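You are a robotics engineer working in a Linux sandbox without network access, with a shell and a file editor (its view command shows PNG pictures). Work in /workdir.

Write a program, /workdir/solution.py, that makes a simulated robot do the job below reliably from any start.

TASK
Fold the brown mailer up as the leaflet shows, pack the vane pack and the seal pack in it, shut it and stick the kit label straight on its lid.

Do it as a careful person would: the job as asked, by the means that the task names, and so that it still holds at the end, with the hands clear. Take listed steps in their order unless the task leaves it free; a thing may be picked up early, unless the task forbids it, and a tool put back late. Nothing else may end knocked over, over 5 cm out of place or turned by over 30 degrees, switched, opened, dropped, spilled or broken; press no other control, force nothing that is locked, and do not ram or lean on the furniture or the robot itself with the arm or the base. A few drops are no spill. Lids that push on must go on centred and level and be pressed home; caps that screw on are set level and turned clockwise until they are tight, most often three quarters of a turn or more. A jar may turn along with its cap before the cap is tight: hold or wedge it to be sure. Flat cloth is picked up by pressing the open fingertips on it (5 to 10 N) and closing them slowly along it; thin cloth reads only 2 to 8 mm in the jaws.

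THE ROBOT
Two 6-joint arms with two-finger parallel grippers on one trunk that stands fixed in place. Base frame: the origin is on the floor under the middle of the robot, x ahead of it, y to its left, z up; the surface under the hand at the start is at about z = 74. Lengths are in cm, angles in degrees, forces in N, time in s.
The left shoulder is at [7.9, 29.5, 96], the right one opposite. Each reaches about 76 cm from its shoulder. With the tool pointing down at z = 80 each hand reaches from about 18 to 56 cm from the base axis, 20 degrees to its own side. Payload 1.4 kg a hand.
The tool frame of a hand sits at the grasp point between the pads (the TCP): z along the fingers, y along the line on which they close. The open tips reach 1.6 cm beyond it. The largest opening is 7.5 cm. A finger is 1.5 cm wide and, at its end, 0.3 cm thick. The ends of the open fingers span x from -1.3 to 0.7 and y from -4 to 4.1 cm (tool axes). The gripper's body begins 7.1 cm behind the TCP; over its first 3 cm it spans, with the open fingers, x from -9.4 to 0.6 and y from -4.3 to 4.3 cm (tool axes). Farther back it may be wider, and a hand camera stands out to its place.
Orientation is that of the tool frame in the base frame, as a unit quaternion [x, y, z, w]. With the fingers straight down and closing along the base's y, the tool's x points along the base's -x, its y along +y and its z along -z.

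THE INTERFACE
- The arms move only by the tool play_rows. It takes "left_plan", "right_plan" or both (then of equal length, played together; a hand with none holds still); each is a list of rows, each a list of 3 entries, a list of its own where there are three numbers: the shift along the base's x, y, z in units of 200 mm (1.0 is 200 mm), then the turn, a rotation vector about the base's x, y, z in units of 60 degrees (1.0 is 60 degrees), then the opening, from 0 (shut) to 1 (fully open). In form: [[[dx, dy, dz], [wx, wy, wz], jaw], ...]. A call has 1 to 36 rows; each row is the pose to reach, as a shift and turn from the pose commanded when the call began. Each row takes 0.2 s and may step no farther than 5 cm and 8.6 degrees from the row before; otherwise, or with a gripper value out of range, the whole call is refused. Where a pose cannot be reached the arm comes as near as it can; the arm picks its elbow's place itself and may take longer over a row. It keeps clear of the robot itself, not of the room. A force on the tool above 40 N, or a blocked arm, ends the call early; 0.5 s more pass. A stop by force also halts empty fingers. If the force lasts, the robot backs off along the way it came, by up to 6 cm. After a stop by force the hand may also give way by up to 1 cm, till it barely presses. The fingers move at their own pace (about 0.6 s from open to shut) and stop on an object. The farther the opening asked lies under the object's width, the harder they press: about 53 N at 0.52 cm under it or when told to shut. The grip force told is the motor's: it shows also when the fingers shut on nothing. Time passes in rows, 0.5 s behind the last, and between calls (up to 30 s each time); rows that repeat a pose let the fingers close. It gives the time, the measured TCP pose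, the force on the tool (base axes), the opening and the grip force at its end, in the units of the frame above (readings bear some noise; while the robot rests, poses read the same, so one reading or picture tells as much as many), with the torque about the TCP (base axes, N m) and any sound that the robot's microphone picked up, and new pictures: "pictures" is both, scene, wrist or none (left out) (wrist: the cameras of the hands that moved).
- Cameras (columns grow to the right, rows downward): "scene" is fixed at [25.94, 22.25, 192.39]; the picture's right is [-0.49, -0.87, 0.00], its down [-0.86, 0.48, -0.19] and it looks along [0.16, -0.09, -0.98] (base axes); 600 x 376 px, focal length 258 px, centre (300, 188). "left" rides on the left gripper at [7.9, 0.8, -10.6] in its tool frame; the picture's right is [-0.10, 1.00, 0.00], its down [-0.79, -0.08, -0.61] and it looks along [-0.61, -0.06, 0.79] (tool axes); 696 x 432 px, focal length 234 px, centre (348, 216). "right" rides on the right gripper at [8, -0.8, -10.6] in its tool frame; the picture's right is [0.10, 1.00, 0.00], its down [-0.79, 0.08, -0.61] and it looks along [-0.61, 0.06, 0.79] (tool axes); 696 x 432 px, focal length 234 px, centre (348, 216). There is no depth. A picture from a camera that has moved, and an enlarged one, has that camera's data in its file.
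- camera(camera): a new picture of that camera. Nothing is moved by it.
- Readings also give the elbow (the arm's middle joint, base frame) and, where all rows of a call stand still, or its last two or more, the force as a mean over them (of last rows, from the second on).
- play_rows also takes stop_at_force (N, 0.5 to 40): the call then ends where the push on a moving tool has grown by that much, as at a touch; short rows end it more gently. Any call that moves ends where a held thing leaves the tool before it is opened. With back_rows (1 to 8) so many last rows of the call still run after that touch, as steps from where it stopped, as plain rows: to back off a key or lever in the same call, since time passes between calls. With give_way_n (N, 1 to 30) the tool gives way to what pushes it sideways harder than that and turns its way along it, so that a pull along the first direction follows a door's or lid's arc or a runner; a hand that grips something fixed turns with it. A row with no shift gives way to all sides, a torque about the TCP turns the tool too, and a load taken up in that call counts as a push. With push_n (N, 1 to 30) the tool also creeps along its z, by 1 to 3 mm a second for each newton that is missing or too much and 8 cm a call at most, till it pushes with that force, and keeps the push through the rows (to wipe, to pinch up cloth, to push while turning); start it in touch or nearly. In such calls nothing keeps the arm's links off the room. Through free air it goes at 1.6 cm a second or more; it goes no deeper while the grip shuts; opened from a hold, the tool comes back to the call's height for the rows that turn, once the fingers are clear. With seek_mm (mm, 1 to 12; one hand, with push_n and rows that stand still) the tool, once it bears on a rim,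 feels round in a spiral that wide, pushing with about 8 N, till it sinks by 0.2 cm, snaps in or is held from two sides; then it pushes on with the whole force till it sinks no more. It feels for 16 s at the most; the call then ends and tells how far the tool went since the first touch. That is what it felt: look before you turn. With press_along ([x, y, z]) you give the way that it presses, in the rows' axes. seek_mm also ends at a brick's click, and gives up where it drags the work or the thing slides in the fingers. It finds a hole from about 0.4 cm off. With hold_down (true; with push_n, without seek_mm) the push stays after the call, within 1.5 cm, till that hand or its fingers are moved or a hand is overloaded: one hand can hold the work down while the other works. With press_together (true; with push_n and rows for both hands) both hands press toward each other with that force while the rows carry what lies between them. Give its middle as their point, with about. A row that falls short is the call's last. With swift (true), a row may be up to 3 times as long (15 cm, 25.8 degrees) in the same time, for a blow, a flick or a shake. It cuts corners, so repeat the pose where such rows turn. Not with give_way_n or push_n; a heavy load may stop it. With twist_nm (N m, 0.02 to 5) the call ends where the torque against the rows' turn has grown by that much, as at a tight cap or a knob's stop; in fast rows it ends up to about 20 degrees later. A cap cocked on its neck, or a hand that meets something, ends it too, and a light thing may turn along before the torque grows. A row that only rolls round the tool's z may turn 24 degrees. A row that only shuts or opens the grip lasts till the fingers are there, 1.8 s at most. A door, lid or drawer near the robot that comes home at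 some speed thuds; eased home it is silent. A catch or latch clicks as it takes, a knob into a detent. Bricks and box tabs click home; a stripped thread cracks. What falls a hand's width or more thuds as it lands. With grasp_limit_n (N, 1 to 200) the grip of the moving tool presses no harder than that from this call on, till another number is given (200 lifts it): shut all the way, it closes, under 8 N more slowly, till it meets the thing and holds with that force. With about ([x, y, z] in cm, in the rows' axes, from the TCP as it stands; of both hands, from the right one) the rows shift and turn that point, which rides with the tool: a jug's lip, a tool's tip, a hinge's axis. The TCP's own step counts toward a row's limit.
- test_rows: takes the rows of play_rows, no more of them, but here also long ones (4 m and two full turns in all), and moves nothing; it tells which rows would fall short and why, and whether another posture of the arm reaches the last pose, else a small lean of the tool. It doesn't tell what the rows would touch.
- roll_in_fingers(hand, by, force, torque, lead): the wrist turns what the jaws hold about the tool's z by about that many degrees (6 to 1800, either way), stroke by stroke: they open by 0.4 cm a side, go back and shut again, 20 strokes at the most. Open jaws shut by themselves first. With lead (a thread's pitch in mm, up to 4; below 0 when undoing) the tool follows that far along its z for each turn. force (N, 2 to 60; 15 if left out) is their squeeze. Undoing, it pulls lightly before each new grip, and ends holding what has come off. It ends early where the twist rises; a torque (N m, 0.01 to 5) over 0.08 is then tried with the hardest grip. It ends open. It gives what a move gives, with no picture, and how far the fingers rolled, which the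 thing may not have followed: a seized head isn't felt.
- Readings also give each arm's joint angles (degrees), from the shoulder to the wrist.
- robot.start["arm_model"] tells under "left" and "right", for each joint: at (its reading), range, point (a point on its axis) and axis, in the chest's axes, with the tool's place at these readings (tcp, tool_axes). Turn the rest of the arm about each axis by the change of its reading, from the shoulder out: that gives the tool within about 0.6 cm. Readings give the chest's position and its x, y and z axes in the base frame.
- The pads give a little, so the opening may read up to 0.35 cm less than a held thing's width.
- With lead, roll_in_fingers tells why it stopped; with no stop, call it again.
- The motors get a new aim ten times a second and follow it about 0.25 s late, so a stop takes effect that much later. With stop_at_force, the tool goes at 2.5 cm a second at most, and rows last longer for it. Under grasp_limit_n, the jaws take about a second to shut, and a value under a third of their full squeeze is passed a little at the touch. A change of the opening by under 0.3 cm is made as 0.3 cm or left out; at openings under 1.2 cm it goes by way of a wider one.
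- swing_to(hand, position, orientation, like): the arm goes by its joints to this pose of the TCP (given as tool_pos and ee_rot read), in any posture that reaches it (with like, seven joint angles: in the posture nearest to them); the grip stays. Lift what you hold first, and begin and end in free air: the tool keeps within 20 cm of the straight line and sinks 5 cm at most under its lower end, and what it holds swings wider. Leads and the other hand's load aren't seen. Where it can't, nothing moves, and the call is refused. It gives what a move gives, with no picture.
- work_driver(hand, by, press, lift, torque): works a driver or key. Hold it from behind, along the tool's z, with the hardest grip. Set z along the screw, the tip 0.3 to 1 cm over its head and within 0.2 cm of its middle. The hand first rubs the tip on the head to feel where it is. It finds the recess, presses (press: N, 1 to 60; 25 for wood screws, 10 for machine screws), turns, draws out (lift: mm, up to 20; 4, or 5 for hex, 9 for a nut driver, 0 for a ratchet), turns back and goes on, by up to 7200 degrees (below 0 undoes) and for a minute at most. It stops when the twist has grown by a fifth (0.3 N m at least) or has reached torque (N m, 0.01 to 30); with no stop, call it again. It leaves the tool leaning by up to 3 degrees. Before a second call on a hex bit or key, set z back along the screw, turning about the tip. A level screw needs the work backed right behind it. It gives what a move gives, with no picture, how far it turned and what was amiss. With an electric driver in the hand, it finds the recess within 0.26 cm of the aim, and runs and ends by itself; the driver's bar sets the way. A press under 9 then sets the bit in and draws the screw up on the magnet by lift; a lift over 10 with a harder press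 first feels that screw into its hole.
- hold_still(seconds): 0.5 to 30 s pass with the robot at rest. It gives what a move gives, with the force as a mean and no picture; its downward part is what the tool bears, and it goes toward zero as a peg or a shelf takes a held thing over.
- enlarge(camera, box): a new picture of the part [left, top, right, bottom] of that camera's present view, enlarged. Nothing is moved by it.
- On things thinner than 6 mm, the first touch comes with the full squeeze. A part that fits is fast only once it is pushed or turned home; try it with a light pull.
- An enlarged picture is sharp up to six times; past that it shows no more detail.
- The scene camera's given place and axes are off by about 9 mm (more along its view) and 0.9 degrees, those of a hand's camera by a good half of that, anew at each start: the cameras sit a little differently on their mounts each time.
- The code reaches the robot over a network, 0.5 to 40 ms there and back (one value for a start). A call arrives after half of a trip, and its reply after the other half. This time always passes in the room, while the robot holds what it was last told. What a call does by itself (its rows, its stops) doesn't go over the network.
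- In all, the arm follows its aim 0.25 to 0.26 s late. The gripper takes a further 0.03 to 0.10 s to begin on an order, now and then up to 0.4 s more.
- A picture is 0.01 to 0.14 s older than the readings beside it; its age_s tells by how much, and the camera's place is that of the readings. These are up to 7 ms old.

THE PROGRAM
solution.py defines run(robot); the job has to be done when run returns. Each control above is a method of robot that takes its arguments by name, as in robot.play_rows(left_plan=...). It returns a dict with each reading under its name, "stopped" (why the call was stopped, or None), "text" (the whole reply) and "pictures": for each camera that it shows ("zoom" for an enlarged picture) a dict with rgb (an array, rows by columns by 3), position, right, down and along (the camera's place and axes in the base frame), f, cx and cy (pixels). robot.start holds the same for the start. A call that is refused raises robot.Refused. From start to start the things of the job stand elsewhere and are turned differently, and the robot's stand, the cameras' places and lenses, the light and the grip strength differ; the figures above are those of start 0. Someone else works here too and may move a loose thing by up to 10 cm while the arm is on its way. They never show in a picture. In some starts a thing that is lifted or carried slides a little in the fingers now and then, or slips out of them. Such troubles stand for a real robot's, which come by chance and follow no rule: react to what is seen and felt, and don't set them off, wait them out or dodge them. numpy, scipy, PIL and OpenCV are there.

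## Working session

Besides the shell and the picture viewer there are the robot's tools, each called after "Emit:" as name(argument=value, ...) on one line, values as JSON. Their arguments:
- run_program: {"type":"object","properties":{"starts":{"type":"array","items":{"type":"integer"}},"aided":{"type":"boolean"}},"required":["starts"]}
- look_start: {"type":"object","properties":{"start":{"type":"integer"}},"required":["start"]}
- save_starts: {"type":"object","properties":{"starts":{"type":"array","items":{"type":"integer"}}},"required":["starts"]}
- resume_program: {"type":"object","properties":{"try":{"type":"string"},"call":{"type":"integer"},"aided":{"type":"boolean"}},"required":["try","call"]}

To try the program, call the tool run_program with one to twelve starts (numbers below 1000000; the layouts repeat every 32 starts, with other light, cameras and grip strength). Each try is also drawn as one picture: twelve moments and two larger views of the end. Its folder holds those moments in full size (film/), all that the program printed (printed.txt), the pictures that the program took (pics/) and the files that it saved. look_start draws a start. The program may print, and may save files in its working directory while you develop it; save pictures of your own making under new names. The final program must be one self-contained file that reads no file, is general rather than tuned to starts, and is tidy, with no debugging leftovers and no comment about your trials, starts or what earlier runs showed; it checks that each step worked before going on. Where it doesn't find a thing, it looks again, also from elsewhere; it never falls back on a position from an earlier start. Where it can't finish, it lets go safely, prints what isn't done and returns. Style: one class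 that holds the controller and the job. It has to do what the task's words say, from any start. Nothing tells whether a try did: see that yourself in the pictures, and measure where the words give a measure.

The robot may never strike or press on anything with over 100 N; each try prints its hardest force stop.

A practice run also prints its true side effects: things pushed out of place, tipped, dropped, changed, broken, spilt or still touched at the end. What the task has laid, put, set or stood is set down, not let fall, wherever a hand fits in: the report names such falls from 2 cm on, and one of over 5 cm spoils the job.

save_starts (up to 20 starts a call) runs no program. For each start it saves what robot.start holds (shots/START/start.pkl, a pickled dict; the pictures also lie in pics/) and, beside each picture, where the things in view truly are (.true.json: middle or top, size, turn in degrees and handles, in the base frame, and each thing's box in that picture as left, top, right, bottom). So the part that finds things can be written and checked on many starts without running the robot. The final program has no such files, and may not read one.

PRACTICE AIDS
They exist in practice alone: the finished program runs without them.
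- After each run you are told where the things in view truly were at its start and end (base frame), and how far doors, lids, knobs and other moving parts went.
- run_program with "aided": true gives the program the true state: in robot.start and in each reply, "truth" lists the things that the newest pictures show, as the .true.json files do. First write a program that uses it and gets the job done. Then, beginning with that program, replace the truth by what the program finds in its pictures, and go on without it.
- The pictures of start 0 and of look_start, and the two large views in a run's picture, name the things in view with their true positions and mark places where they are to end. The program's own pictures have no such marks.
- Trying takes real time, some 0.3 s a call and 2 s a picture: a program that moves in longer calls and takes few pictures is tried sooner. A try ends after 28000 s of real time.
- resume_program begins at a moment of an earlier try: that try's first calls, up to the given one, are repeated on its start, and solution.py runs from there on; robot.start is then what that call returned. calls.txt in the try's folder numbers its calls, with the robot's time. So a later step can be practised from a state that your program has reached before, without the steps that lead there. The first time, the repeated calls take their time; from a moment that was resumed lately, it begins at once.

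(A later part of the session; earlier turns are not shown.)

```bash
cd /workdir && cat src/g_fold.py
```

```text
    # ------------------------------------------------------------------ folding

    @staticmethod
    def spring(angle, length):
        """The moment (N cm) with which a crease of some length resists being folded to an angle."""
        return 0.046 * length * min(angle, 0.48 * angle + 5)

    def plane(self, outward, along, camera, aside=0.0):
        """A maker of poses in the upright plane that leads from the box at a heading, `along` to its left.

        The flat of the fingers faces the box, the camera is to the plane's left (1) or right (-1), and
        the hand leans toward the camera by `aside`. The maker takes the place (out, up) of the point of
        the fingers that touches, how far the hand tilts outward, the force (out, up), and how far that
        point lies from the fingers' end.
        """
        origin, axes = self.box_frame()
        out = axes @ (*polar(outward), 0)
        left = np.cross(UP, out)
        upright = turn(*-camera * aside * out) @ axes @ tool_axes(outward - 90 * camera)

        def at(place, tilt, force=(0, 0), up=0.0, jaw=0.0, face=1):
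            tilted = turn(*tilt * left)
            touch = origin + along * left + place[0] * out + place[1] * UP
            tip = touch + tilted @ (face * (0.3 + 0.21 * up) * out - up * UP)
            return self.pose(tip, tilted @ upright, jaw, force[0] * out + force[1] * UP)
        return at

    @staticmethod
    def astride(at, outer, inner, force):
        """The pose in a plane that has the two fingertips at two places."""
        across = np.subtract(outer, inner)
        return at(np.add(outer, inner) / 2, -heading(across), force, jaw=np.linalg.norm(across) / JAW_SPAN, face=0)

    def hold(self, hand, pose):
        """Press the mailer to the table."""
        self.move(step=0.7, **{hand: [self.shifted(pose, 0), pose]})

    def hinge(self, name):
        """A point of a panel's crease and the axis about which it folds, in the base frame."""
        panel = PANELS[name]
        point, axes = self.on_panel(panel.parent, (*panel.crease, CARD / 2))
        return point, axes @ (panel.outward[1], -panel.outward[0], 0)

    def bear(self, hand, name, bent, angle, seconds):
        """Hold a panel at an angle until its crease has taken a set; `bent` gives the hand's pose for an angle."""
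        if self.rehearsal is not None:
            return
        point, axis = self.hinge(name)
        aim = angle
        for pause in (0.5, 0.1 * seconds, 0.2 * seconds, 0.3 * seconds)[:2 + int(seconds) // 10]:
            self.wait(max(pause, 0.5))
            got, wanted = (np.cross(axis, tip - point) for tip in (self.fingertip(hand), self.tip_of(bent(angle))))
            aim = np.clip(aim + heading((got @ wanted, np.cross(got, wanted) @ axis)), angle - 30, angle + 25)
            self.push(hand, [bent(aim)], 0.5)
        self.wait(max(0.4 * seconds, 0.5))

    @staticmethod
    def chain_end(crease, widths, angles):
        """Where (out, up) a row of panels ends when each is bent by an angle against the one before."""
        return (crease, 0) + sum(polar(angle, width) for angle, width in zip(np.cumsum(angles), widths))

    def lag(self, hand):
        """How far a fingertip is from where it should be: it runs ahead when nothing bears its force."""
        return 0 if self.rehearsal is not None else np.linalg.norm(self.fingertip(hand) - self.tip_of(self.goal[hand]))

    def pry(self, hand, name, along, held):
        """Raise the free edge of the front wall or the flap by friction, so far that it stays off the table.

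        The other hand holds the card down `held` cm behind that edge.
        """
        way, other = PANELS[name].outward[1], OTHER[hand]
        crease, edge = way * PANELS[name].crease[1], max(way * y for _, y in PANELS[name].outline)
        length = 2 * max(x for x, _ in PANELS[name].outline)
        at = self.plane(90 * way, along, way, 8)
        hold = self.box_pose((along, way * (edge - held), CARD), 0, (0, -43 * way), force=-18 * UP)

        def bent(angle, press, off=0.0):
            force = polar(angle + 90, self.spring(angle, length) / (edge - crease)) if angle else (0, -2.5)
            return at((crease + off, 0.2) + polar(angle, edge - crease), -5 - 0.15 * angle, force - polar(angle, press))

        self.approach(**{hand: at((edge + 1, 2), -5), other: self.shifted(hold, 2 * UP)})
        self.hold(other, hold)
        for _ in range(3):
            if self.catch_edge(hand, at, edge, 12):
                self.push(hand, [bent(angle, np.interp(angle, (20, 50), (12, 8))) for angle in range(0, 46, 5)], 0.7)
                self.wait(2)
            self.note('pried', hand)
            risen = self.lag(hand) < 2.5
            if risen:
                self.push(hand, [bent(32, 7), bent(20, 3), bent(16, 0, 1.5), at((edge + 1.5, 3), -5)])
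                break
            self.push(hand, [self.shifted(self.goal[hand], 3 * UP), at((edge + 1.5, 4), -5), at((edge + 1, 2), -5)], 1.5)
        self.withdraw(other, 3)
        self.creased(name, 22 * risen)
        self.check(risen, f'the fingertip has slipped off the {name}')

    def fold_pose(self, at, crease, radius, length, angle, tilt):
        """The fingertip on the outer face of a panel that is bent to an angle."""
        return at((crease, CARD / 2) + polar(angle, radius) + polar(angle - 90, CARD / 2), tilt,
                  (polar(angle + 90) - polar(angle, 0.2)) * self.spring(angle, length) / radius)

    def raise_lid(self):
        """Pinch the flap and draw the lid up, taut, so that it is the back wall that bends."""
        at = self.plane(90, 0, 1, 10)
        on_bottom = self.box_pose((0, 3, CARD), 0, (0, -40), force=-18 * UP)

        def drawn(angle, pull=10, jaw=0.0, beyond=0.0):
            end = self.chain_end(6.15, (6.5, 14.7 + beyond), (angle, 0.2 * angle))
            force = polar(1.15 * angle, pull) + polar(1.15 * angle + 90, self.spring(angle, 19) / 21 * (pull > 0))
            return at(end, min(90 - 1.2 * angle, 60), force, jaw=jaw, face=0)

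        self.approach(left=at((33, 2.5), 60, jaw=0.45, face=0), right=self.shifted(on_bottom, 2 * UP))
        self.hold('right', on_bottom)
        self.move(step=1.5, left=[at(place, 60, jaw=0.45, face=0) for place in ((31, 2.1), (27.4, 2))])
        self.creased('flap', 0)
        self.pinch('left', 'flap')
        self.move(step=1.5, left=[drawn(angle) for angle in range(10, 71, 10)])
        self.wait(6)
        self.note('70', 'left', 'right')
        self.move(step=1.5, left=[drawn(60, 6), drawn(50, 3), drawn(40, 0)])
        self.move(dwell=2, left=drawn(40, 0, 0.6))
        self.move(left=drawn(40, 0, 0.6, 6), right=self.shifted(on_bottom, 2 * UP))
        self.creased('back', 36)
        self.creased('flap', 12)
        self.note('let go', 'left')

    def raise_back_wall(self):
        """Reach in under the lid and over-fold the back wall."""
        at = self.plane(90, 0, 1, 10)
        on_bottom = self.box_pose((0, -3.5, CARD), 0, (0, -46), force=-18 * UP)
        self.approach(left=at((30, 5), 66), right=self.shifted(on_bottom, 2 * UP))
        self.hold('right', on_bottom)

        def bent(angle, share=1.0):
            return self.fold_pose(at, 6.15, 4.8, 19 * share, angle, np.clip(140 - angle, 25, 68))

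        self.move(step=2, left=[at((28, 3), 68), at((16, 2), 68)])
        self.move(step=1, left=[at((11, 2), 68), bent(45, 0.5)])
        self.note('under', 'left')
        self.move(step=0.8, left=[bent(angle) for angle in range(55, 86, 10)])
        self.move(step=0.8, left=[bent(angle) for angle in range(95, 150, 9)])
        self.bear('left', 'back', bent, 148, 25)
        self.move(step=1.2, left=[bent(angle, (angle - 85) / 80) for angle in range(135, 84, -10)] + [at((12, 6), 50), at((18, 12), 30)])
        self.note('done', 'left')
        self.withdraw('right', 10)
        for name, angle in (('back', 88), ('lid', 0), ('left back ear', -18), ('right back ear', -18)):
            self.creased(name, angle, 5)
        self.creased('flap', 12)

    def raise_front_wall(self):
        """Push the front wall up by its edge, then over-fold it; the fingertip stays well under the edge."""
        at, leant = self.plane(-90, 3.6, -1, 22), self.plane(-90, 3.8, -1, 33)
        hold, rest = self.box_pose((4.5, 1.7, 0.6), 180, (44, -6), force=-20 * UP), max(self.angle('front'), 20)

        def by_edge(angle):
            tilt, press, up = (np.interp(angle, (25, 41, 70), values) for values in ((12, 12, 20), (6, 5, 0), (1.5, 2, 2.2)))
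            force = polar(angle + 90, 0.14 * (angle - rest)) - polar(angle, press)
            return at((6.15, 0) + polar(angle, 6.5), tilt, force, up=up)

        def bent(angle, share=1.0):
            return self.fold_pose(leant, 6.15, np.interp(angle, (100, 135), (4.5, 5)), 19 * share, angle,
                                  np.interp(angle, (75, 120), (22, 35)))

        self.approach(left=at((13.5, 2.6), 12, up=1.5), right=self.shifted(hold, 2 * UP))
        self.hold('right', hold)
        edge = [by_edge(angle) for angle in np.linspace(np.clip(rest - 5, 25, 65), 70, 6)]
        self.push('left', [self.shifted(edge[0], 0)] + edge
                  + [bent(angle, np.interp(angle, (80, 120), (0.7, 1))) for angle in range(80, 141, 10)])
        self.note('front 140', 'left', 'right')
        self.bear('left', 'front', bent, 143, 25)
        self.push('left', [bent(angle, (angle - 85) / 80) for angle in range(135, 84, -10)]
                  + [at((9, 6), 20), at((9, 10), 10)], 1.2)
        self.note('done', 'left', 'right')
        self.withdraw('right', 10)
        for name, angle in (('front', 87), ('left front ear', -14), ('right front ear', -14)):
            self.creased(name, angle, 5)

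    def push(self, hand, poses, step=0.8):
        """Lead one hand through some poses while the other, which holds the mailer down, braces against it."""
        hold = self.goal[OTHER[hand]]
        braced = [hold._replace(force=hold.force * UP - pose.force * (0.65, 0.65, 0)) for pose in poses]
        self.move(step, **{hand: poses, OTHER[hand]: braced})

    def fold_ear(self, hand, end):
        """Swing an ear in and almost against its wall, so that it stays across the bottom."""
        name = f'{hand} {"back" if end > 0 else "front"} ear'

        def bent(angle, share=0.8, **place):
            return self.ear_pose(hand, end, angle, share, **place)

        start = min(self.angle(name), -16)
        self.push(hand, [bent(start - 18, 0, radius=7, height=3), bent(start - 20, 0)]
                  + [bent(angle) for angle in np.linspace(start, 150, 12)], 1.1)
        self.bear(hand, name, bent, 156, 10)
        self.push(hand, [bent(angle, (angle - 90) / 100) for angle in range(140, 79, -15)] + [bent(60, 0)], 1.5)
        self.note('ear', hand)
        self.creased(name, 90)

    def grip_front(self, hand, other):
        """Pinch the front wall at a hand's own end and press it down, while the other hand goes to a pose."""
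        side = -SIDE[hand]
        grip = self.box_pose((6 * side, -6.15, 4.3), 90 + 90 * side, (35 * side, 0), 0.6)
        self.approach(**{hand: self.shifted(grip, -4.5 * grip.axes[:, 2]), OTHER[hand]: other})
        self.move(step=1.5, **{hand: grip})
        self.pinch(hand, 'front')
        self.move(step=0.5, **{hand: grip._replace(jaw=0.0, force=-14 * UP)})

    def release_front(self, hand):
        self.move(step=0.5, **{hand: self.shifted(self.goal[hand], 0)})
        self.move(dwell=2, **{hand: self.goal[hand]._replace(jaw=0.6)})
        self.withdraw(hand, 5)

    def ear_pose(self, hand, end, angle, share=0.0, radius=4.3, height=1.4):
        """The fingertip low on the outer face of the front (-1) or back (1) ear on a hand's side."""
        side, (angles, rolls, outward, backward) = -SIDE[hand], EAR_POSES[end]
        along, normal = (np.r_[polar(way), 0] * (side, -end, 1) for way in (angle, angle - 90))
        tip = (9.5 * side, 6.15 * end, height) + radius * along + (0.5 + 0.3 * abs(normal[0])) * normal
        return self.box_pose(tip, 90 + side * np.interp(angle, angles, rolls),
                             (side * np.interp(angle, angles, outward), np.interp(angle, angles, backward)),
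                             force=-normal * share * self.spring(angle + 15, 6) / radius)

    def square_back_wall(self, hand):
        """Nudge the back wall upright: short of its set, a creased panel stays wherever it is put."""
        self.push(hand, [self.box_pose((-SIDE[hand] * x, y, 3.5), 90, (-SIDE[hand] * 62, -3))
                         for x, y in ((12.5, 4), (12.5, 10), (8.7, 10), (8.7, 8), (8.7, 6.6), (8.7, 6.6), (8.7, 8.5), (13, 8.5))], 1.3)
        self.note('squared', hand)
        self.creased('back', 88, 3)

    def curl_side(self, hand):
        """Raise the free edge of a side flap by friction and curl it up, so that it stays off the table."""
        at = self.plane(90 + 90 * SIDE[hand], 0, SIDE[hand], 12)

        def curled(angle):
            outer = 0.3 * angle
            end = self.chain_end(9.8, (6.86, 6.64), (outer, angle - outer))
            return at(end + (0, 0.2), np.interp(angle, (35, 100), (-5, 20)),
                      polar(angle + 90, 0.015 * angle) - polar(angle, np.interp(angle, (10, 40, 90), (8, 6.5, 1.5))),
                      np.interp(angle, (45, 90), (0, 1.5)))

        self.creased(hand + ' top', 0)
        for _ in range(5):
            self.push(hand, [at((24.5, 4), -5), at((24.3, 1.5), -5)], 3)
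            if self.catch_edge(hand, at, 23.3, 8):
                self.push(hand, [curled(angle) for angle in range(5, 50, 7)], 0.7)
                self.note('47', hand, cam=hand)
                if self.lag(hand) < 1.2:
                    break
            self.push(hand, [self.shifted(self.goal[hand], 2 * UP)])
        else:
            raise RuntimeError(f'the {hand} flap does not rise')
        self.push(hand, [curled(angle) for angle in range(55, 106, 10)], 1)
        self.wait(1.5)
        self.push(hand, [at((20, 9), 30), at((25, 6), 45), at((23, 1.5), 55)], 2)
        self.note('curled', hand, cam=hand)
        self.creased(hand + ' top', 42)

    def roll_side(self, hand):
        """Get under a curled side flap, raise it and roll it over the ears between the jaws, till its tabs drop in."""
        at = self.plane(90 + 90 * SIDE[hand], 0, SIDE[hand], 25)

        def raised(angle):
            return self.fold_pose(at, 9.8, 5, 12.5, angle, 55)

        def astride(outer, inner, force):
            return self.astride(at, outer, inner, force)

        def rolled(bend):
            inner = self.chain_end(9.8, (6.67, 0.68, 4.4), (90, bend / 2, bend / 2)) + polar(bend, 0.3)
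            return astride((9.95, min(5.2, inner[1])), inner, (-4, -3 * np.sin(np.radians(bend))))

        def pinched(width, height=1.4, force=(-1, 0)):
            return astride((9.9, height), (9.9 - width, height), force)

        self.push(hand, [at((19, 1.2), 55), at((15.2, 1.1), 55)] + [raised(angle) for angle in range(22, 93, 10)], 1)
        self.push(hand, [astride((11.2, 5.3), (10, 7.5), (-3.5, 0)), astride((11, 5.4), (9, 9.5), (-3, 0))]
                  + [rolled(bend) for bend in range(40, 141, 10)]
                  + [pinched(width, height, (-3, -4)) for width, height in ((4.2, 2), (3.2, 1.3), (2.6, 1.3))])
        self.note('rolled', hand, cam=hand)
        clicks = self.clicks
        self.push(hand, [pinched(1.2)] * 4)
        self.note('1.2', hand, cam=hand)
        for width in (0.95, 0.8, 1.05, 0.9, 0.65):
            self.push(hand, [pinched(1.6)] * 2 + [pinched(1.6, 2.7)] * 2 + [pinched(width, 2.7)] * 5)
            self.note(f'{width}', hand, cam=hand)
            self.push(hand, [pinched(width, 1.2, (-1, -10))] * 3, 0.4)
            self.note('dragged', hand, cam=hand)
            if self.clicks > clicks + 1:
                break
        self.push(hand, [pinched(1.5)] * 2 + [pinched(2.6, force=(0, 0)), at((9.3, 8.5), 0, jaw=0.35, face=0)], 1.5)
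        self.push(hand, [at((9, 9), 50, up=1.5)], 2)
        self.push(hand, [at((8.7, 6.8), 50, (0, -force), up=1.5) for force in (0, 6, 12, 12, 12, 0)] + [at((9, 9.5), 50, up=1.5)])
        self.note('pressed', hand, cam=hand)
        for part, sprung in (('outer', 51), ('top', 53), ('inner', 62)):
            self.creased(f'{hand} {part}', *((89.6, 2) if self.clicks > clicks else (sprung,)))

    def fold_side(self, hand):
        """Curl the side flap on a hand's side up, unless it is, and roll it over the ears."""
        at = self.plane(90 + 90 * SIDE[hand], 0, SIDE[hand], 12)
        if self.angle(hand + ' top') + self.angle(hand + ' inner') + self.angle(hand + ' outer') < 30:
            self.grip_front(OTHER[hand], at((24.5, 4), -5))
            self.curl_side(hand)
        else:
            self.grip_front(OTHER[hand], at((25, 3), 55))
        self.roll_side(hand)
        self.release_front(OTHER[hand])
        self.creased('front', 89, 3)

    def catch_edge(self, hand, at, edge, force):
        """Slide a fingertip over the table against an edge of the card; return whether the edge stops it.

        The push grows slowly, since a fingertip that jerks over the table hops on to the card.
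        """
        self.trim(hand)
        self.push(hand, [at((edge + 0.8 * max(1 - press / 4, 0), 0.2), -5, (-press, -np.interp(press, (4, 12), (2.5, 3.5))))
                         for press in (*np.arange(0, 6, 0.5), *range(6, force + 1))], 0.7)
        self.note('caught', hand, cam=None)
        return self.lag(hand) < force / 6

    def fold_back(self):
        """Pry the front wall off the table while the card is flat, then stand the back wall up, with the lid on it."""
        if self.angle('front') < 10:
            self.pry('right', 'front', -2.6, 13.5)
            self.look()
            self.check(self.angle('front') >= 10, 'the front wall has not stayed up')
        if self.angle('back') < 22:
            if self.angle('flap') < 12:
                self.pry('left', 'flap', 0, 15)
            self.raise_lid()
        self.raise_back_wall()

    def turn_in_ears(self, hand):
        """Turn in both ears on a hand's side."""
        self.grip_front(OTHER[hand], self.ear_pose(hand, -1, min(self.angle(hand + ' front ear'), -16) - 18, 0, 7, 3))
        self.fold_ear(hand, -1)
        self.push(hand, [self.box_pose((-17.5 * SIDE[hand], y, 3), 90, (-52 * SIDE[hand], -10)) for y in (0, 9)], 3)
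        self.fold_ear(hand, 1)
        self.square_back_wall(hand)
        self.push(hand, [self.box_pose((-15 * SIDE[hand], 0, 2), 90, (-52 * SIDE[hand], -3))]
                  + [self.ear_pose(hand, -1, angle) for angle in (45, 70, 100, 100, 60)], 2)
        self.withdraw(hand, 5)
        self.release_front(OTHER[hand])

    def ears_are_in(self, hand):
        return all(72 < self.angle(f'{hand} {end} ear') < 125 for end in ('front', 'back'))

    def side_is_locked(self, hand):
        return self.angle(hand + ' outer') > 80 and self.angle(hand + ' top') + self.angle(hand + ' inner') > 150
```

```bash
cd /workdir && cat src/h_shut.py src/i_label.py src/j_job.py src/z_run.py src/harness.py; cat dev/stages.py | head -80; cat s.sh v.sh m.sh ms.sh
```

```text
    # ------------------------------------------------------------------ shutting the lid

    def shut_lid(self, hand):
        """Take the lid's front crease between the jaws, lead the flap in behind the front wall, and press the lid home.

        The other hand backs the box; it is the flap's spring against the front wall that keeps the lid shut.
        """
        side, other, rest = -SIDE[hand], OTHER[hand], self.angle('flap')
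        at = self.plane(-90, 0, side, 30)
        backing = self.box_pose((0, 6.9, 4.6), 90 + 68 * side, (-51 * side, 20))

        def crease(angle):
            return (-6.15, 6.65) + polar(90 - angle, 11.95)

        def on_flap(angle, bend):
            return crease(angle) + polar(90 - angle - bend, 3.6) + polar(180 - angle - bend, 0.15)

        def on_lid(angle, back=3.6):
            return crease(angle) + polar(-90 - angle, back) + polar(180 - angle, 0.15)

        def bending(angle, bend):
            tip = on_flap(angle, bend)
            return self.astride(at, tip, tip - (5.5, 0), polar(heading((-6.15, 6.65) - tip), 0.17 * max(bend - rest, 0)))

        def wedge(angle, bend=116, push=7):
            return self.astride(at, on_flap(angle, bend), on_lid(angle, np.interp(angle, (10, 35), (2.2, 3.6))),
                                polar(-90 - angle, push) + polar(-angle, self.spring(angle, 17.4) / 11))

        def pressed(angle, force):
            return self.astride(at, on_lid(angle) + polar(0.5 * angle - 45, 7), on_lid(angle), (0, -force))

        def backed(poses, step=0.7):
            outward = self.box_frame()[1][:, 1]
            self.move(step, **{hand: poses, other: [backing._replace(force=-outward * max(pose.force @ outward - 1, 0)) for pose in poses]})

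        self.approach(**{hand: self.shifted(bending(0, rest), 3 * UP), other: self.shifted(backing, self.box_frame()[1] @ (0, 2.5, 0))})
        self.trim(hand, other)
        backed([bending(0, rest)])
        self.note('touch', hand, other)
        backed([bending(12 * share, rest + share * (116 - rest)) for share in np.linspace(0.2, 1, 5)])
        self.note('bent', hand, other)
        backed([wedge(angle) for angle in range(14, 39, 6)])
        self.note('38', hand, other)
        backed([wedge(angle) for angle in range(44, 63, 6)])
        self.note('62', hand, other)
        backed([wedge(68, 114), wedge(73, 110, 5)])
        self.note('73', hand, other)
        backed([pressed(73, 4), pressed(80, 6), pressed(86, 7), pressed(91, 10)])
        self.note('90', hand, other)
        self.move(**{other: self.shifted(backing, self.box_frame()[1] @ (0, 2.5, 0))})
        self.wait(20)
        self.note('90', hand)
        self.withdraw(hand, 8)
        self.note('off', hand)
        self.creased('lid', 89, 3)
        self.creased('flap', 91, 1)

    def crease_flap(self):
        """Pinch the flap from above and turn it far forward while the lid leans back, so that the flap stays bent."""
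        at, start = self.plane(90, -3, -1, 45), (self.angle('flap'), -self.angle('lid'))
        bend, lean, rest = 118, 52, 64

        def bent(angle, back, jaw=0.0, radius=3.0):
            return at((6.15, 6.65) + polar(90 - back, 11.95) + polar(90 - back + angle, radius), back - angle, jaw=jaw, face=0)

        self.grip_front('left', bent(*start, 0.8, 7.5))
        self.push('right', [bent(*start, 0.8)], 1.5)
        self.pinch('right', 'flap')
        self.push('right', [bent(*angles) for angles in np.linspace(start, (bend, lean), 11)[1:]], 1.2)
        self.wait(5)
        self.note('bent', 'right')
        self.push('right', [bent(*angles) for angles in np.linspace((bend, lean), (rest, -8), 6)[1:]], 1.2)
        self.push('right', [bent(rest, 0)] + [bent(rest, 0, 0.5)] * 3 + [bent(rest, 0, 0.5, 8)], 2)
        self.note('let go', 'right')
        self.release_front('left')
        self.creased('flap', rest)
        self.creased('lid', 0, 5)

    def fold_wing(self, hand):
        """Sweep a wing forward with one finger, then pinch it flat to the lid, so that it stays turned in."""
        side = -SIDE[hand]

        def swept(angle, share=1.0, radius=4.3, width=5.5):
            along, normal = (np.r_[polar(way), 0] * (side, -1, 0) for way in (angle, angle - 90))
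            lean = share * np.interp(angle, (0, 30, 60, 90, 120), (0, 1.7, 2, 1.2, 0)) + polar(self.angle('lid'), 5.35)[1]
            tip = (8.7 * side, 6.2 - lean + width / 2, 12) + radius * along + 0.5 * normal
            force = share * self.spring(angle, 11) / radius * -normal * (1, angle < 90, 0)
            return self.box_pose(tip, 90 - 90 * side, (60 * side, -4), width / JAW_SPAN, force)

        self.creased(hand + ' wing', self.angle(hand + ' wing'))
        self.grip_front(OTHER[hand], swept(-25, 0, 8))
        self.push(hand, [swept(-25, 0)] + [swept(angle) for angle in range(0, 31, 15)], 1)
        self.note('30', hand)
        self.push(hand, [swept(angle) for angle in range(45, 61, 15)], 1)
        self.note('60', hand)
        self.push(hand, [swept(angle) for angle in range(75, 106, 15)], 1)
        self.note('105', hand)
        self.push(hand, [swept(120, width=5), swept(135, width=4.3), swept(150, 0.5, width=3.2)], 1)
        self.push(hand, [swept(176, 0, 3.6, 0.6)._replace(jaw=0.0)] * 3)
        self.wait(3)
        self.note('flat', hand)
        pinched = self.opening(hand) > 0.45
        self.push(hand, [swept(150, 0, width=3.2), swept(120, 0, width=5), swept(90, 0), swept(60, 0, 6)], 1.5)
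        self.release_front(OTHER[hand])
        self.note('wing', hand)
        self.creased(hand + ' wing', 97 if pinched else 45)

    # ------------------------------------------------------------------ the label

    def label_pose(self, place, grip, shift, slope, jaw=0.0):
        """The right hand's pose on the loose end of a label that lies at (x, y, yaw).

        `grip` tells how far the fingers point aside of the label's length, and their roll. The pinched end is
        shifted, and turned by the rotation vector `slope`, in the label's axes.
        """
        aside, roll = grip
        axes = turn(z=place[2])
        tip = (*place[:2], TABLE) + axes @ np.add((-3.6, -2.4 * np.sign(aside), 0), shift)
        return self.pose(tip, axes @ turn(*slope) @ turn(z=aside) @ turn(y=90) @ turn(z=roll), jaw)

    def label_pick(self, place, grip, tilt, way):
        """The poses in which the jaws take the label from the feeder: beside it, on it, and two that peel it off."""
        slope = (*polar(grip[0] + 90, tilt), 0)
        return [self.label_pose(place, grip, (*shift, LABEL[2] + height), slope, jaw) for shift, height, jaw in
                ((polar(way, -3.2), 0.1, 0.36), ((0, 0), 0.1, 0.36), ((-1, 0), 3, 0.0), ((-0.5, 0), 8, 0.0))]

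    def plan_label_pick(self):
        """The flattest way in which the right hand can take the label: the arguments for label_pick."""
        place, options = self.things['label'], []
        for aside, roll, tilt in product(range(-90, 91, 15), (-90, 90), range(15, 51, 5)):
            if aside * np.sign(roll) > 45:
                continue
            for way in (0, 90 * np.sign(aside)):
                poses = self.label_pick(place, (aside, roll), tilt, way)
                balls = [self.balls('right', pose) for pose in poses[:2]]
                ease = min(*(self.margin('right', pose) / 4 for pose in poses[:3]), self.margin('right', poses[3]) / 3 + 1,
                           *((self.room_at(centres) - radii)[2 * len(FINGER_BALLS):].min() for centres, radii in balls))
                options.append((12 * min(ease, 1.5) + min(ease, 4) - tilt - 0.08 * abs(aside), (aside, roll), tilt, way))
        return max(options)[1:]

    def pick_label(self, plan):
        """Pinch the label's loose end and peel it off the feeder."""
        place = self.things['label']
        beside, on, *peeled = self.label_pick(place, *plan)
        self.travel(right=beside)
        self.trim('right')
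        self.check(self.label_shift(place, LABEL[2], 1.5) is not None, 'the label is not where it was')
        self.move(step=1, right=on)
        self.move(dwell=4, right=on._replace(jaw=0.0))
        self.put_back = partial(self.return_label, beside, on, peeled)
        self.note('pinched', 'right')
        self.move(step=0.8, right=peeled)

    def return_label(self, beside, on, peeled):
        """Lay the held label back on the feeder."""
        self.travel(7.0, right=peeled[1])
        self.move(step=0.8, right=[peeled[0], on._replace(jaw=0.0)] + [on] * 4 + [beside])

    def label_goal(self):
        """The label's place (x, y, yaw) on the lid."""
        origin, axes = self.box_frame()
        return np.r_[(origin + axes @ (2, 0.15, 0))[:2], self.model['box'][2] + 90]

    def label_shift(self, place, height, within, slope=0.0):
        """How far (x, y, yaw) the label is from a place; None if it doesn't show within so many cm of it.

        `height` is that of its far edge, from which it slopes up.
        """
        def plane(x, y):
            along = (x - place[0]) * polar(place[2])[0] + (y - place[1]) * polar(place[2])[1]
            return height + (LABEL[0] / 2 - along) * np.tan(np.radians(slope))

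        if self.rehearsal is not None:
            return np.zeros(3)
        size = (polar(slope, LABEL[0])[0], LABEL[1], plane)
        for camera in ('scene', *HANDS):
            picture = self.picture(camera, (*place[:2], TABLE + height) if camera == 'scene' else None, 26)
            found, score = self.find_rectangle(picture, place, 2 * within, size, self.whiteness)
            shift = found + (*polar(place[2], (LABEL[0] - size[0]) / -2), 0) - place
            shift[2] = wrap(shift[2], 180)
            print('label', camera, shift, score)  # debug
            if score > 0.33 and np.linalg.norm(shift[:2]) < within and abs(shift[2]) < 10 * within:
                return shift
        return None

    def laid(self, place, grip, slope, lift=0.0, jaw=0.0):
        """The pose that holds the label's end up, so that it slopes down to the lid with its far edge in place."""
        ahead, height = (8.6, LID_TOP + lift) - polar(-slope, 8.55)
        return self.label_pose(place, grip, (ahead, 0, height), (0, 22, 0), jaw)

    def stick_label(self, grip):
        """Lay the held label on the lid, far edge first, and hold it down while the fingers leave it."""
        place = self.label_goal()
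        self.travel(7.0, right=self.laid(place, grip, 33, 2))
        self.trim('right')
        if self.has_moved():
            self.locate(self.picture('scene', self.box_frame()[0], 66))
        goal = self.label_goal()
        self.note('hover', 'right')
        shift = self.label_shift(place, LID_TOP + 2, 4, 33)
        place = goal if shift is None else goal - shift * (np.abs(shift) > (1.5, 1.5, 12))
        for last in (False, False, True):
            self.move(step=0.8, right=self.laid(place, grip, 33, 2))
            self.move(step=0.5, right=[self.laid(place, grip, slope) for slope in (33, 26, 20, 14, 9)])
            self.note('laid', 'right')
            shift = self.label_shift(goal, LID_TOP, 3, 7)
            if last or shift is None or (np.abs(shift) < (0.5, 0.5, 2)).all():
                break
            self.move(step=0.8, right=[self.laid(place, grip, 20), self.laid(place, grip, 33), self.laid(place, grip, 33, 2)])
            place = place - shift
        self.travel(left=self.dab_pose('left', 2, 3, 3))
        self.move(step=0.6, left=[self.dab_pose('left', 2, 3), self.dab_pose('left', 2, 3, force=8)])
        self.put_back = None
        self.note('held', 'right', 'left')
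        loose = self.laid(place, grip, 9, 0.6, 0.2)
        self.move(dwell=3, right=loose)
        self.move(step=0.5, right=self.shifted(loose, -4 * loose.axes[:, 2]))
        self.move(right=self.shifted(self.goal['right'], 5 * UP))
        self.move(step=1, left=self.dab_pose('left', 2, 3, 2))

    def dab_pose(self, hand, x, y, lift=0.0, force=0.0):
        """A fingertip on or over a point of the shut lid."""
        origin, axes = self.box_frame()
        return self.pose(origin + axes @ (x, y, LID_TOP + lift), tool_axes(0, (-5, 25 * SIDE[hand])), force=-force * UP)

    def press_label(self):
        """Press the label on all over, from its far edge to the near one."""
        self.travel(left=self.dab_pose('left', 2, 4.2, 2))
        for y in np.linspace(4.4, -4.1, 7):
            self.move(step=0.8, left=[self.dab_pose('left', x, y, *press) for x in (2, -0.6, 4.6)
                                      for press in ((1.2, 0), (0, 0), (0, 8), (0, 8), (0, 0), (1.2, 0))])
        self.withdraw('left', 5)

    def label_lid(self):
        """Turn the mailer to suit the grip that the feeder allows, and bring the label over."""
        self.find('label')
        plan = self.plan_label_pick()
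        print('plan', plan)  # debug
        self.arrange(partial(self.stick_label, plan[0]), (43, 9, -18 - plan[0][0]))
        self.pick_label(plan)
        self.stick_label(plan[0])
        self.park('right')

    def is_labelled(self):
        return self.label_shift(self.label_goal(), LID_TOP, 2.5) is not None

    # ------------------------------------------------------------------ the job

    def back_off(self):
        """After a trouble: put back what is carried, let go of the card and draw both hands clear."""
        put_back, self.put_back = self.put_back, None
        if put_back:
            with suppress(*self.troubles):
                put_back()
        for hand in HANDS:
            with suppress(*self.troubles):
                width = self.opening(hand) + 1.5 * (self.opening(hand) > 0.1)
                self.move(dwell=2, **{hand: self.shifted(self.goal[hand], 0)._replace(jaw=min(width / JAW_SPAN, 1))})
                self.withdraw(hand, 5)

    def achieve(self, what, done, moves, usual=None, tries=4):
        """Make some moves until a look shows that they have worked; `usual` is the mailer's place for them."""
        self.undone = what
        while not done():
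            self.check(tries, 'it has not worked in several tries')
            tries -= 1
            try:
                if usual:
                    self.arrange(moves, usual)
                moves()
            except self.troubles as trouble:
                print(f'Trouble with {what}: {trouble}.')
                self.back_off()
            self.look()

    def clear_packs(self):
        for name in sorted(PACKS, key=lambda name: -self.things[name][1]):
            self.achieve(f'putting the {name} aside', partial(self.is_aside, name), partial(self.put_aside, name))

    def fold_up(self):
        """Make a box of the blank."""
        self.achieve('raising the back wall', lambda: self.angle('back') > 72, self.fold_back, BACK_PLACE, 12)
        self.achieve('raising the front wall', lambda: self.angle('front') > 72, self.raise_front_wall, FRONT_PLACE)
        for hand in HANDS:
            self.achieve(f'turning in the {hand} ears', partial(self.ears_are_in, hand),
                         partial(self.turn_in_ears, hand), FRONT_PLACE)
            self.achieve(f'locking the {hand} side', partial(self.side_is_locked, hand),
                         partial(self.fold_side, hand), FRONT_PLACE, 6)
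            for name in ('front', 'back', *(f'{hand} {part}' for part in ('outer', 'top', 'inner', 'front ear', 'back ear'))):
                self.creased(name, 89.6, 0.3)

    def fill_and_shut(self):
        """Pack both packs, turn the flap and the wings in, and shut the lid."""
        for name in ('vane pack', 'seal pack'):
            self.achieve(f'packing the {name}', lambda: self.packed_at(name) is not None, partial(self.pack, name), tries=6)
        self.achieve('creasing the flap', lambda: self.angle('flap') > 50, self.crease_flap, FLAP_PLACE)
        for hand in HANDS:
            self.achieve(f'turning in the {hand} wing', lambda: self.angle(hand + ' wing') > 84,
                         partial(self.fold_wing, hand), FRONT_PLACE)
        self.achieve('shutting the lid', lambda: self.angle('lid') > 83, partial(self.shut_lid, 'left'), FRONT_PLACE)

    def work(self):
        """Do the whole job, or as much of it as can be done."""
        try:
            self.survey()
            self.clear_packs()
            self.fold_up()
            self.fill_and_shut()
            self.achieve('sticking the label on', self.is_labelled, self.label_lid)
            self.press_label()
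        except self.troubles as trouble:
            print(f'Not done: {self.undone}, and all after it ({trouble}).')
            self.back_off()
        with suppress(*self.troubles):
            self.park()


def run(robot):
    MailerJob(robot).work()

# ---- development harness
import sys,pickle,base64,traceback,time
from PIL import Image
np.set_printoptions(precision=2,suppress=True,linewidth=200)
class Refused(Exception): pass
sys.modules['__main__'].__dict__.setdefault('Refused',Refused)
class Proxy:
    def __init__(s,r):
        s._r=r; s.start=r.start; s.Refused=r.Refused; s.n=0; s.truth={}; s.log=[]; s.note(r.start)
    def note(s,r):
        for l in r['text'].split('\n'):
            if not l.startswith(('clock','left_','right_','chest','left joints allow','right joints allow','taken','truth','stops so far')) and 'it has an f' not in l and l.strip(): print('   >>',l[:300])
        if r.get('truth'):
            s.seen=[t['name'].replace('brown mailer ','') for t in r['truth']]
            s.truth.update(zip(s.seen,r['truth']))
    def __getattr__(s,k):
        f=getattr(s._r,k)
        def g(**a):
            r=f(**a); s.n+=1; s.note(r); return r
        return g
TN={'front':'front wall','back':'back wall','lid':'lid','flap':'tuck flap'}
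for _s in HANDS:
    TN.update({_s+' front ear':_s+' front ear',_s+' back ear':_s+' back ear',_s+' wing':_s+' lid wing',_s+' outer':_s+' outer wall',_s+' top':_s+' wall top',_s+' inner':_s+' inner wall'})
def short(n): return n if ' ' not in n else ''.join(w[0] for w in n.split())
def angles(j,names=None):
    r=j.robot
    if not r.truth: return ''
    t=r.truth['brown mailer']
    return ' '.join(f"{short(n)}={r.truth[TN[n]]['now']:.0f}"+('' if TN[n] in r.seen else '?') for n in (names or TN) if TN[n] in r.truth and (names or abs(r.truth[TN[n]]['now'])>1 and not(j.spread.get(n,9)<.5 and abs(r.truth[TN[n]]['now']-90)<7)))+f" box {t['centre'][:2]} {t['yaw']} tilt {t['tilt']}"
def show(j,tag='',hands=(),cam='scene',names=None):
    if cam: j.robot.camera(camera=cam)
    print(f"{j.readings['clock']:.0f} #{j.robot.n} {tag}",angles(j,names),*[f"{h[0]} {j.in_box(j.fingertip(h))} want {j.in_box(j.goal[h].point+1.6*j.goal[h].axes[:,2])} F {np.array(j.readings[h+'_contact_force'])@j.box_frame()[1]} w {j.opening(h)}" for h in hands])
def overlay(j,pic,name):
    o=pic['rgb'].copy()
    for c in j.faces()[1::2]:
        rim=np.concatenate([np.linspace(a,b,8) for a,b in zip(c,np.roll(c,-1,0))]); u,d=j.project(pic,rim)
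        if (d>1).sum()>1: cv2.polylines(o,[np.round((u[d>1]-.5)*8).astype(np.int32)],True,(255,0,0),1,cv2.LINE_AA,3)
    Image.fromarray(o).save(name)
def checkpoint(j,name):
    j.readings=j.robot.hold_still(seconds=0.5)
    st={k:v for k,v in j.__dict__.items() if k not in('robot','readings','edges','room','surface','troubles','overview') and not callable(v)}
    for k in('goal',): st[k]={h:tuple(p) for h,p in st[k].items()}
    pickle.dump((st,j.robot.n,j.robot.truth),open(f'ck_{name}.pkl','wb')); print(f'CHECKPOINT {name} call {j.robot.n} clock {j.readings["clock"]}')
def run(robot):
    sys.stdout=open('out.txt','w',buffering=1); t0=time.time()
    p=Proxy(robot); j=MailerJob(p); j.note=lambda t,*h,**k: j.rehearsal is None and show(j,t,h,**k)
    if STATE:
        st,p.n,tr=pickle.loads(base64.b64decode(STATE)); st['model']=j.model|st['model']; st.pop('troubles',0); p.truth=tr|p.truth; p.seen=[]; j.__dict__.update(st); j.goal={h:Pose(*v) for h,v in j.goal.items()}; j.map_room()
    try: experiment(j)
    except Exception: e=sys.exc_info(); print('EXC',repr(e[1])[:200],[(f.name,f.lineno) for f in traceback.extract_tb(e[2])][1:])
    print('real',round(time.time()-t0),'cpu',round(time.process_time()))
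def draw_balls(j,name,pic,hands=HANDS):
    o=cv2.resize(pic['rgb'],None,fx=1.5,fy=1.5,interpolation=cv2.INTER_CUBIC)
    for h in hands:
        c,r=j.balls(h,Pose(*j.true_pose(h,*j.read_pose(h)),j.opening(h)/7.5,None)); u,d=j.project(pic,c)
        for a,b,e in zip(u,d,r):
            if b>3: cv2.circle(o,(int(a[0]*1.5),int(a[1]*1.5)),int(1.5*e*pic['f']/b),(255,0,0),1,cv2.LINE_AA)
    Image.fromarray(o).save(name)
def view_pose(j,hand,eye,target):
    eye,target=(j.box_frame()[0]+j.box_frame()[1]@v for v in(eye,target))
    al=(target-eye)/np.linalg.norm(target-eye); s=SIDE[hand]
    C=np.column_stack([(-.1*s,1,0),(-.79,-.08*s,-.61),(-.61,-.06*s,.79)]); u,_,v=np.linalg.svd(C); C=u@v
    r=np.cross(al,UP+(1e-3,0,0)); r/=np.linalg.norm(r); card=KDTree(j.card_points()); o=[]
    for a in range(0,360,15):
        R=turn(*a*al)@np.column_stack([r,np.cross(al,r),al])@C.T
        p=Pose(eye-R@(7.9,.8*s,-10.6),R,1.0,np.zeros(3)); c,rr=j.balls(hand,p)
        o.append((min(j.ease(hand,p,card),(c[:,2]-rr).min()-TABLE,j.gap((c,rr),j.balls(OTHER[hand],j.goal[OTHER[hand]]))-4,5)-.002*abs(wrap(a)),a,p))
    e,a,p=max(o,key=lambda t:t[0]); print('view ease',round(e,1),'spin',a); return p
def key(what): return '_'.join(w for w in what.split() if w not in('the','in','wall','pack','on','turning','putting','raising','locking','sticking','creasing','shutting'))
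class Stop(BaseException): pass
def whole(j,last=None):
    """the job with a checkpoint after every look and step"""
    if not hasattr(j,'passed'): j.passed=[]; j.looks=0
    achieve,look,survey=j.achieve,j.look,j.survey
    def ach(what,*a,**k):
        if what in j.passed: return
        print('=====',what,f"clock {j.readings['clock']:.0f}"); achieve(what,*a,**k); j.passed.append(what); checkpoint(j,key(what))
        if key(what)==last: raise Stop
    def lk():
        if j.rehearsal is not None: return
        look(); j.looks+=1; t=j.robot.truth
        for i,p in enumerate(j.__dict__.pop('pictures')): overlay(j,p,f'look{j.looks:02d}_{i}.jpg')
        b=t['brown mailer']; e=j.model['box']-(*b['centre'][:2],b['yaw']); e[2]=wrap(e[2])
        print(f"LOOK {j.looks} #{j.robot.n} box {j.model['box'].round(1)} err {e.round(1)}",*[f"{short(n)}={j.angle(n):.0f}/{t[TN[n]]['now']:.0f}" for n in TN if TN[n] in t and (abs(j.angle(n)-t[TN[n]]['now'])>4 or (j.spread.get(n,0)>1 and abs(j.angle(n))>4))])
        checkpoint(j,f'look{j.looks}')
    def sur():
        if 'survey' in j.passed: return
        survey(); j.passed.append('survey'); print('things',j.things); checkpoint(j,'survey')
    j.achieve,j.look,j.survey=ach,lk,sur
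    if 'putting the vane pack aside' in j.passed and 'putting the seal pack aside' in j.passed: j.clear_packs=lambda:None
    try: j.work()
    except Stop: pass
    j.note('END')
#!/bin/bash
# summary of a run folder: steps, troubles
for d in runs/$1*/; do echo "$d $(tail -1 $d/out.txt)"; grep -E "^=====|^Trouble|^Not done|^EXC|^LOOK" $d/out.txt | sed -E 's/^===== (putting|raising|turning in|locking|packing|creasing|shutting|sticking) the /\n/; s/ clock / @/; s/^LOOK ([0-9]+).*/L\1/; s/^Trouble with [^:]*: /!/' | tr '\n' ' ' | sed -E 's/  +/ | /g' | cut -c1-${2:-1500}; echo; done
#!/bin/bash
# v.sh run_start from_pattern nlines [width]
grep -v "^CHECKPOINT\|^stray 0" runs/$1/out.txt | grep -A${3:-20} -m1 -- "$2" | sed -E "s/ tilt 0//; s/  +/ /g; s/\[ /[/g; s/ \]/]/g; s/; the commanded pose is now the measured one//; s/ (${5:-zzz})=[-0-9?\/]+//g" | cut -c1-${4:-200}
#!/bin/bash
export OMP_NUM_THREADS=1 OPENBLAS_NUM_THREADS=1
echo $@ | tr ' ' '\n' | xargs -P 2 -I{} sh -c 'python dev/mock.py q {} > /tmp/mock_{}.txt 2>&1'
#!/bin/bash
for i in $@; do echo "$i: $(grep -E '^place' /tmp/mock_$i.txt | tr -d '[].' | tr -s ' ' | sed 's/place//' | tr '\n' '|') $(grep -E '^Trouble|^Not|Error' /tmp/mock_$i.txt | sort | uniq -c | cut -c1-150) $(tail -1 /tmp/mock_$i.txt)"; done
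```

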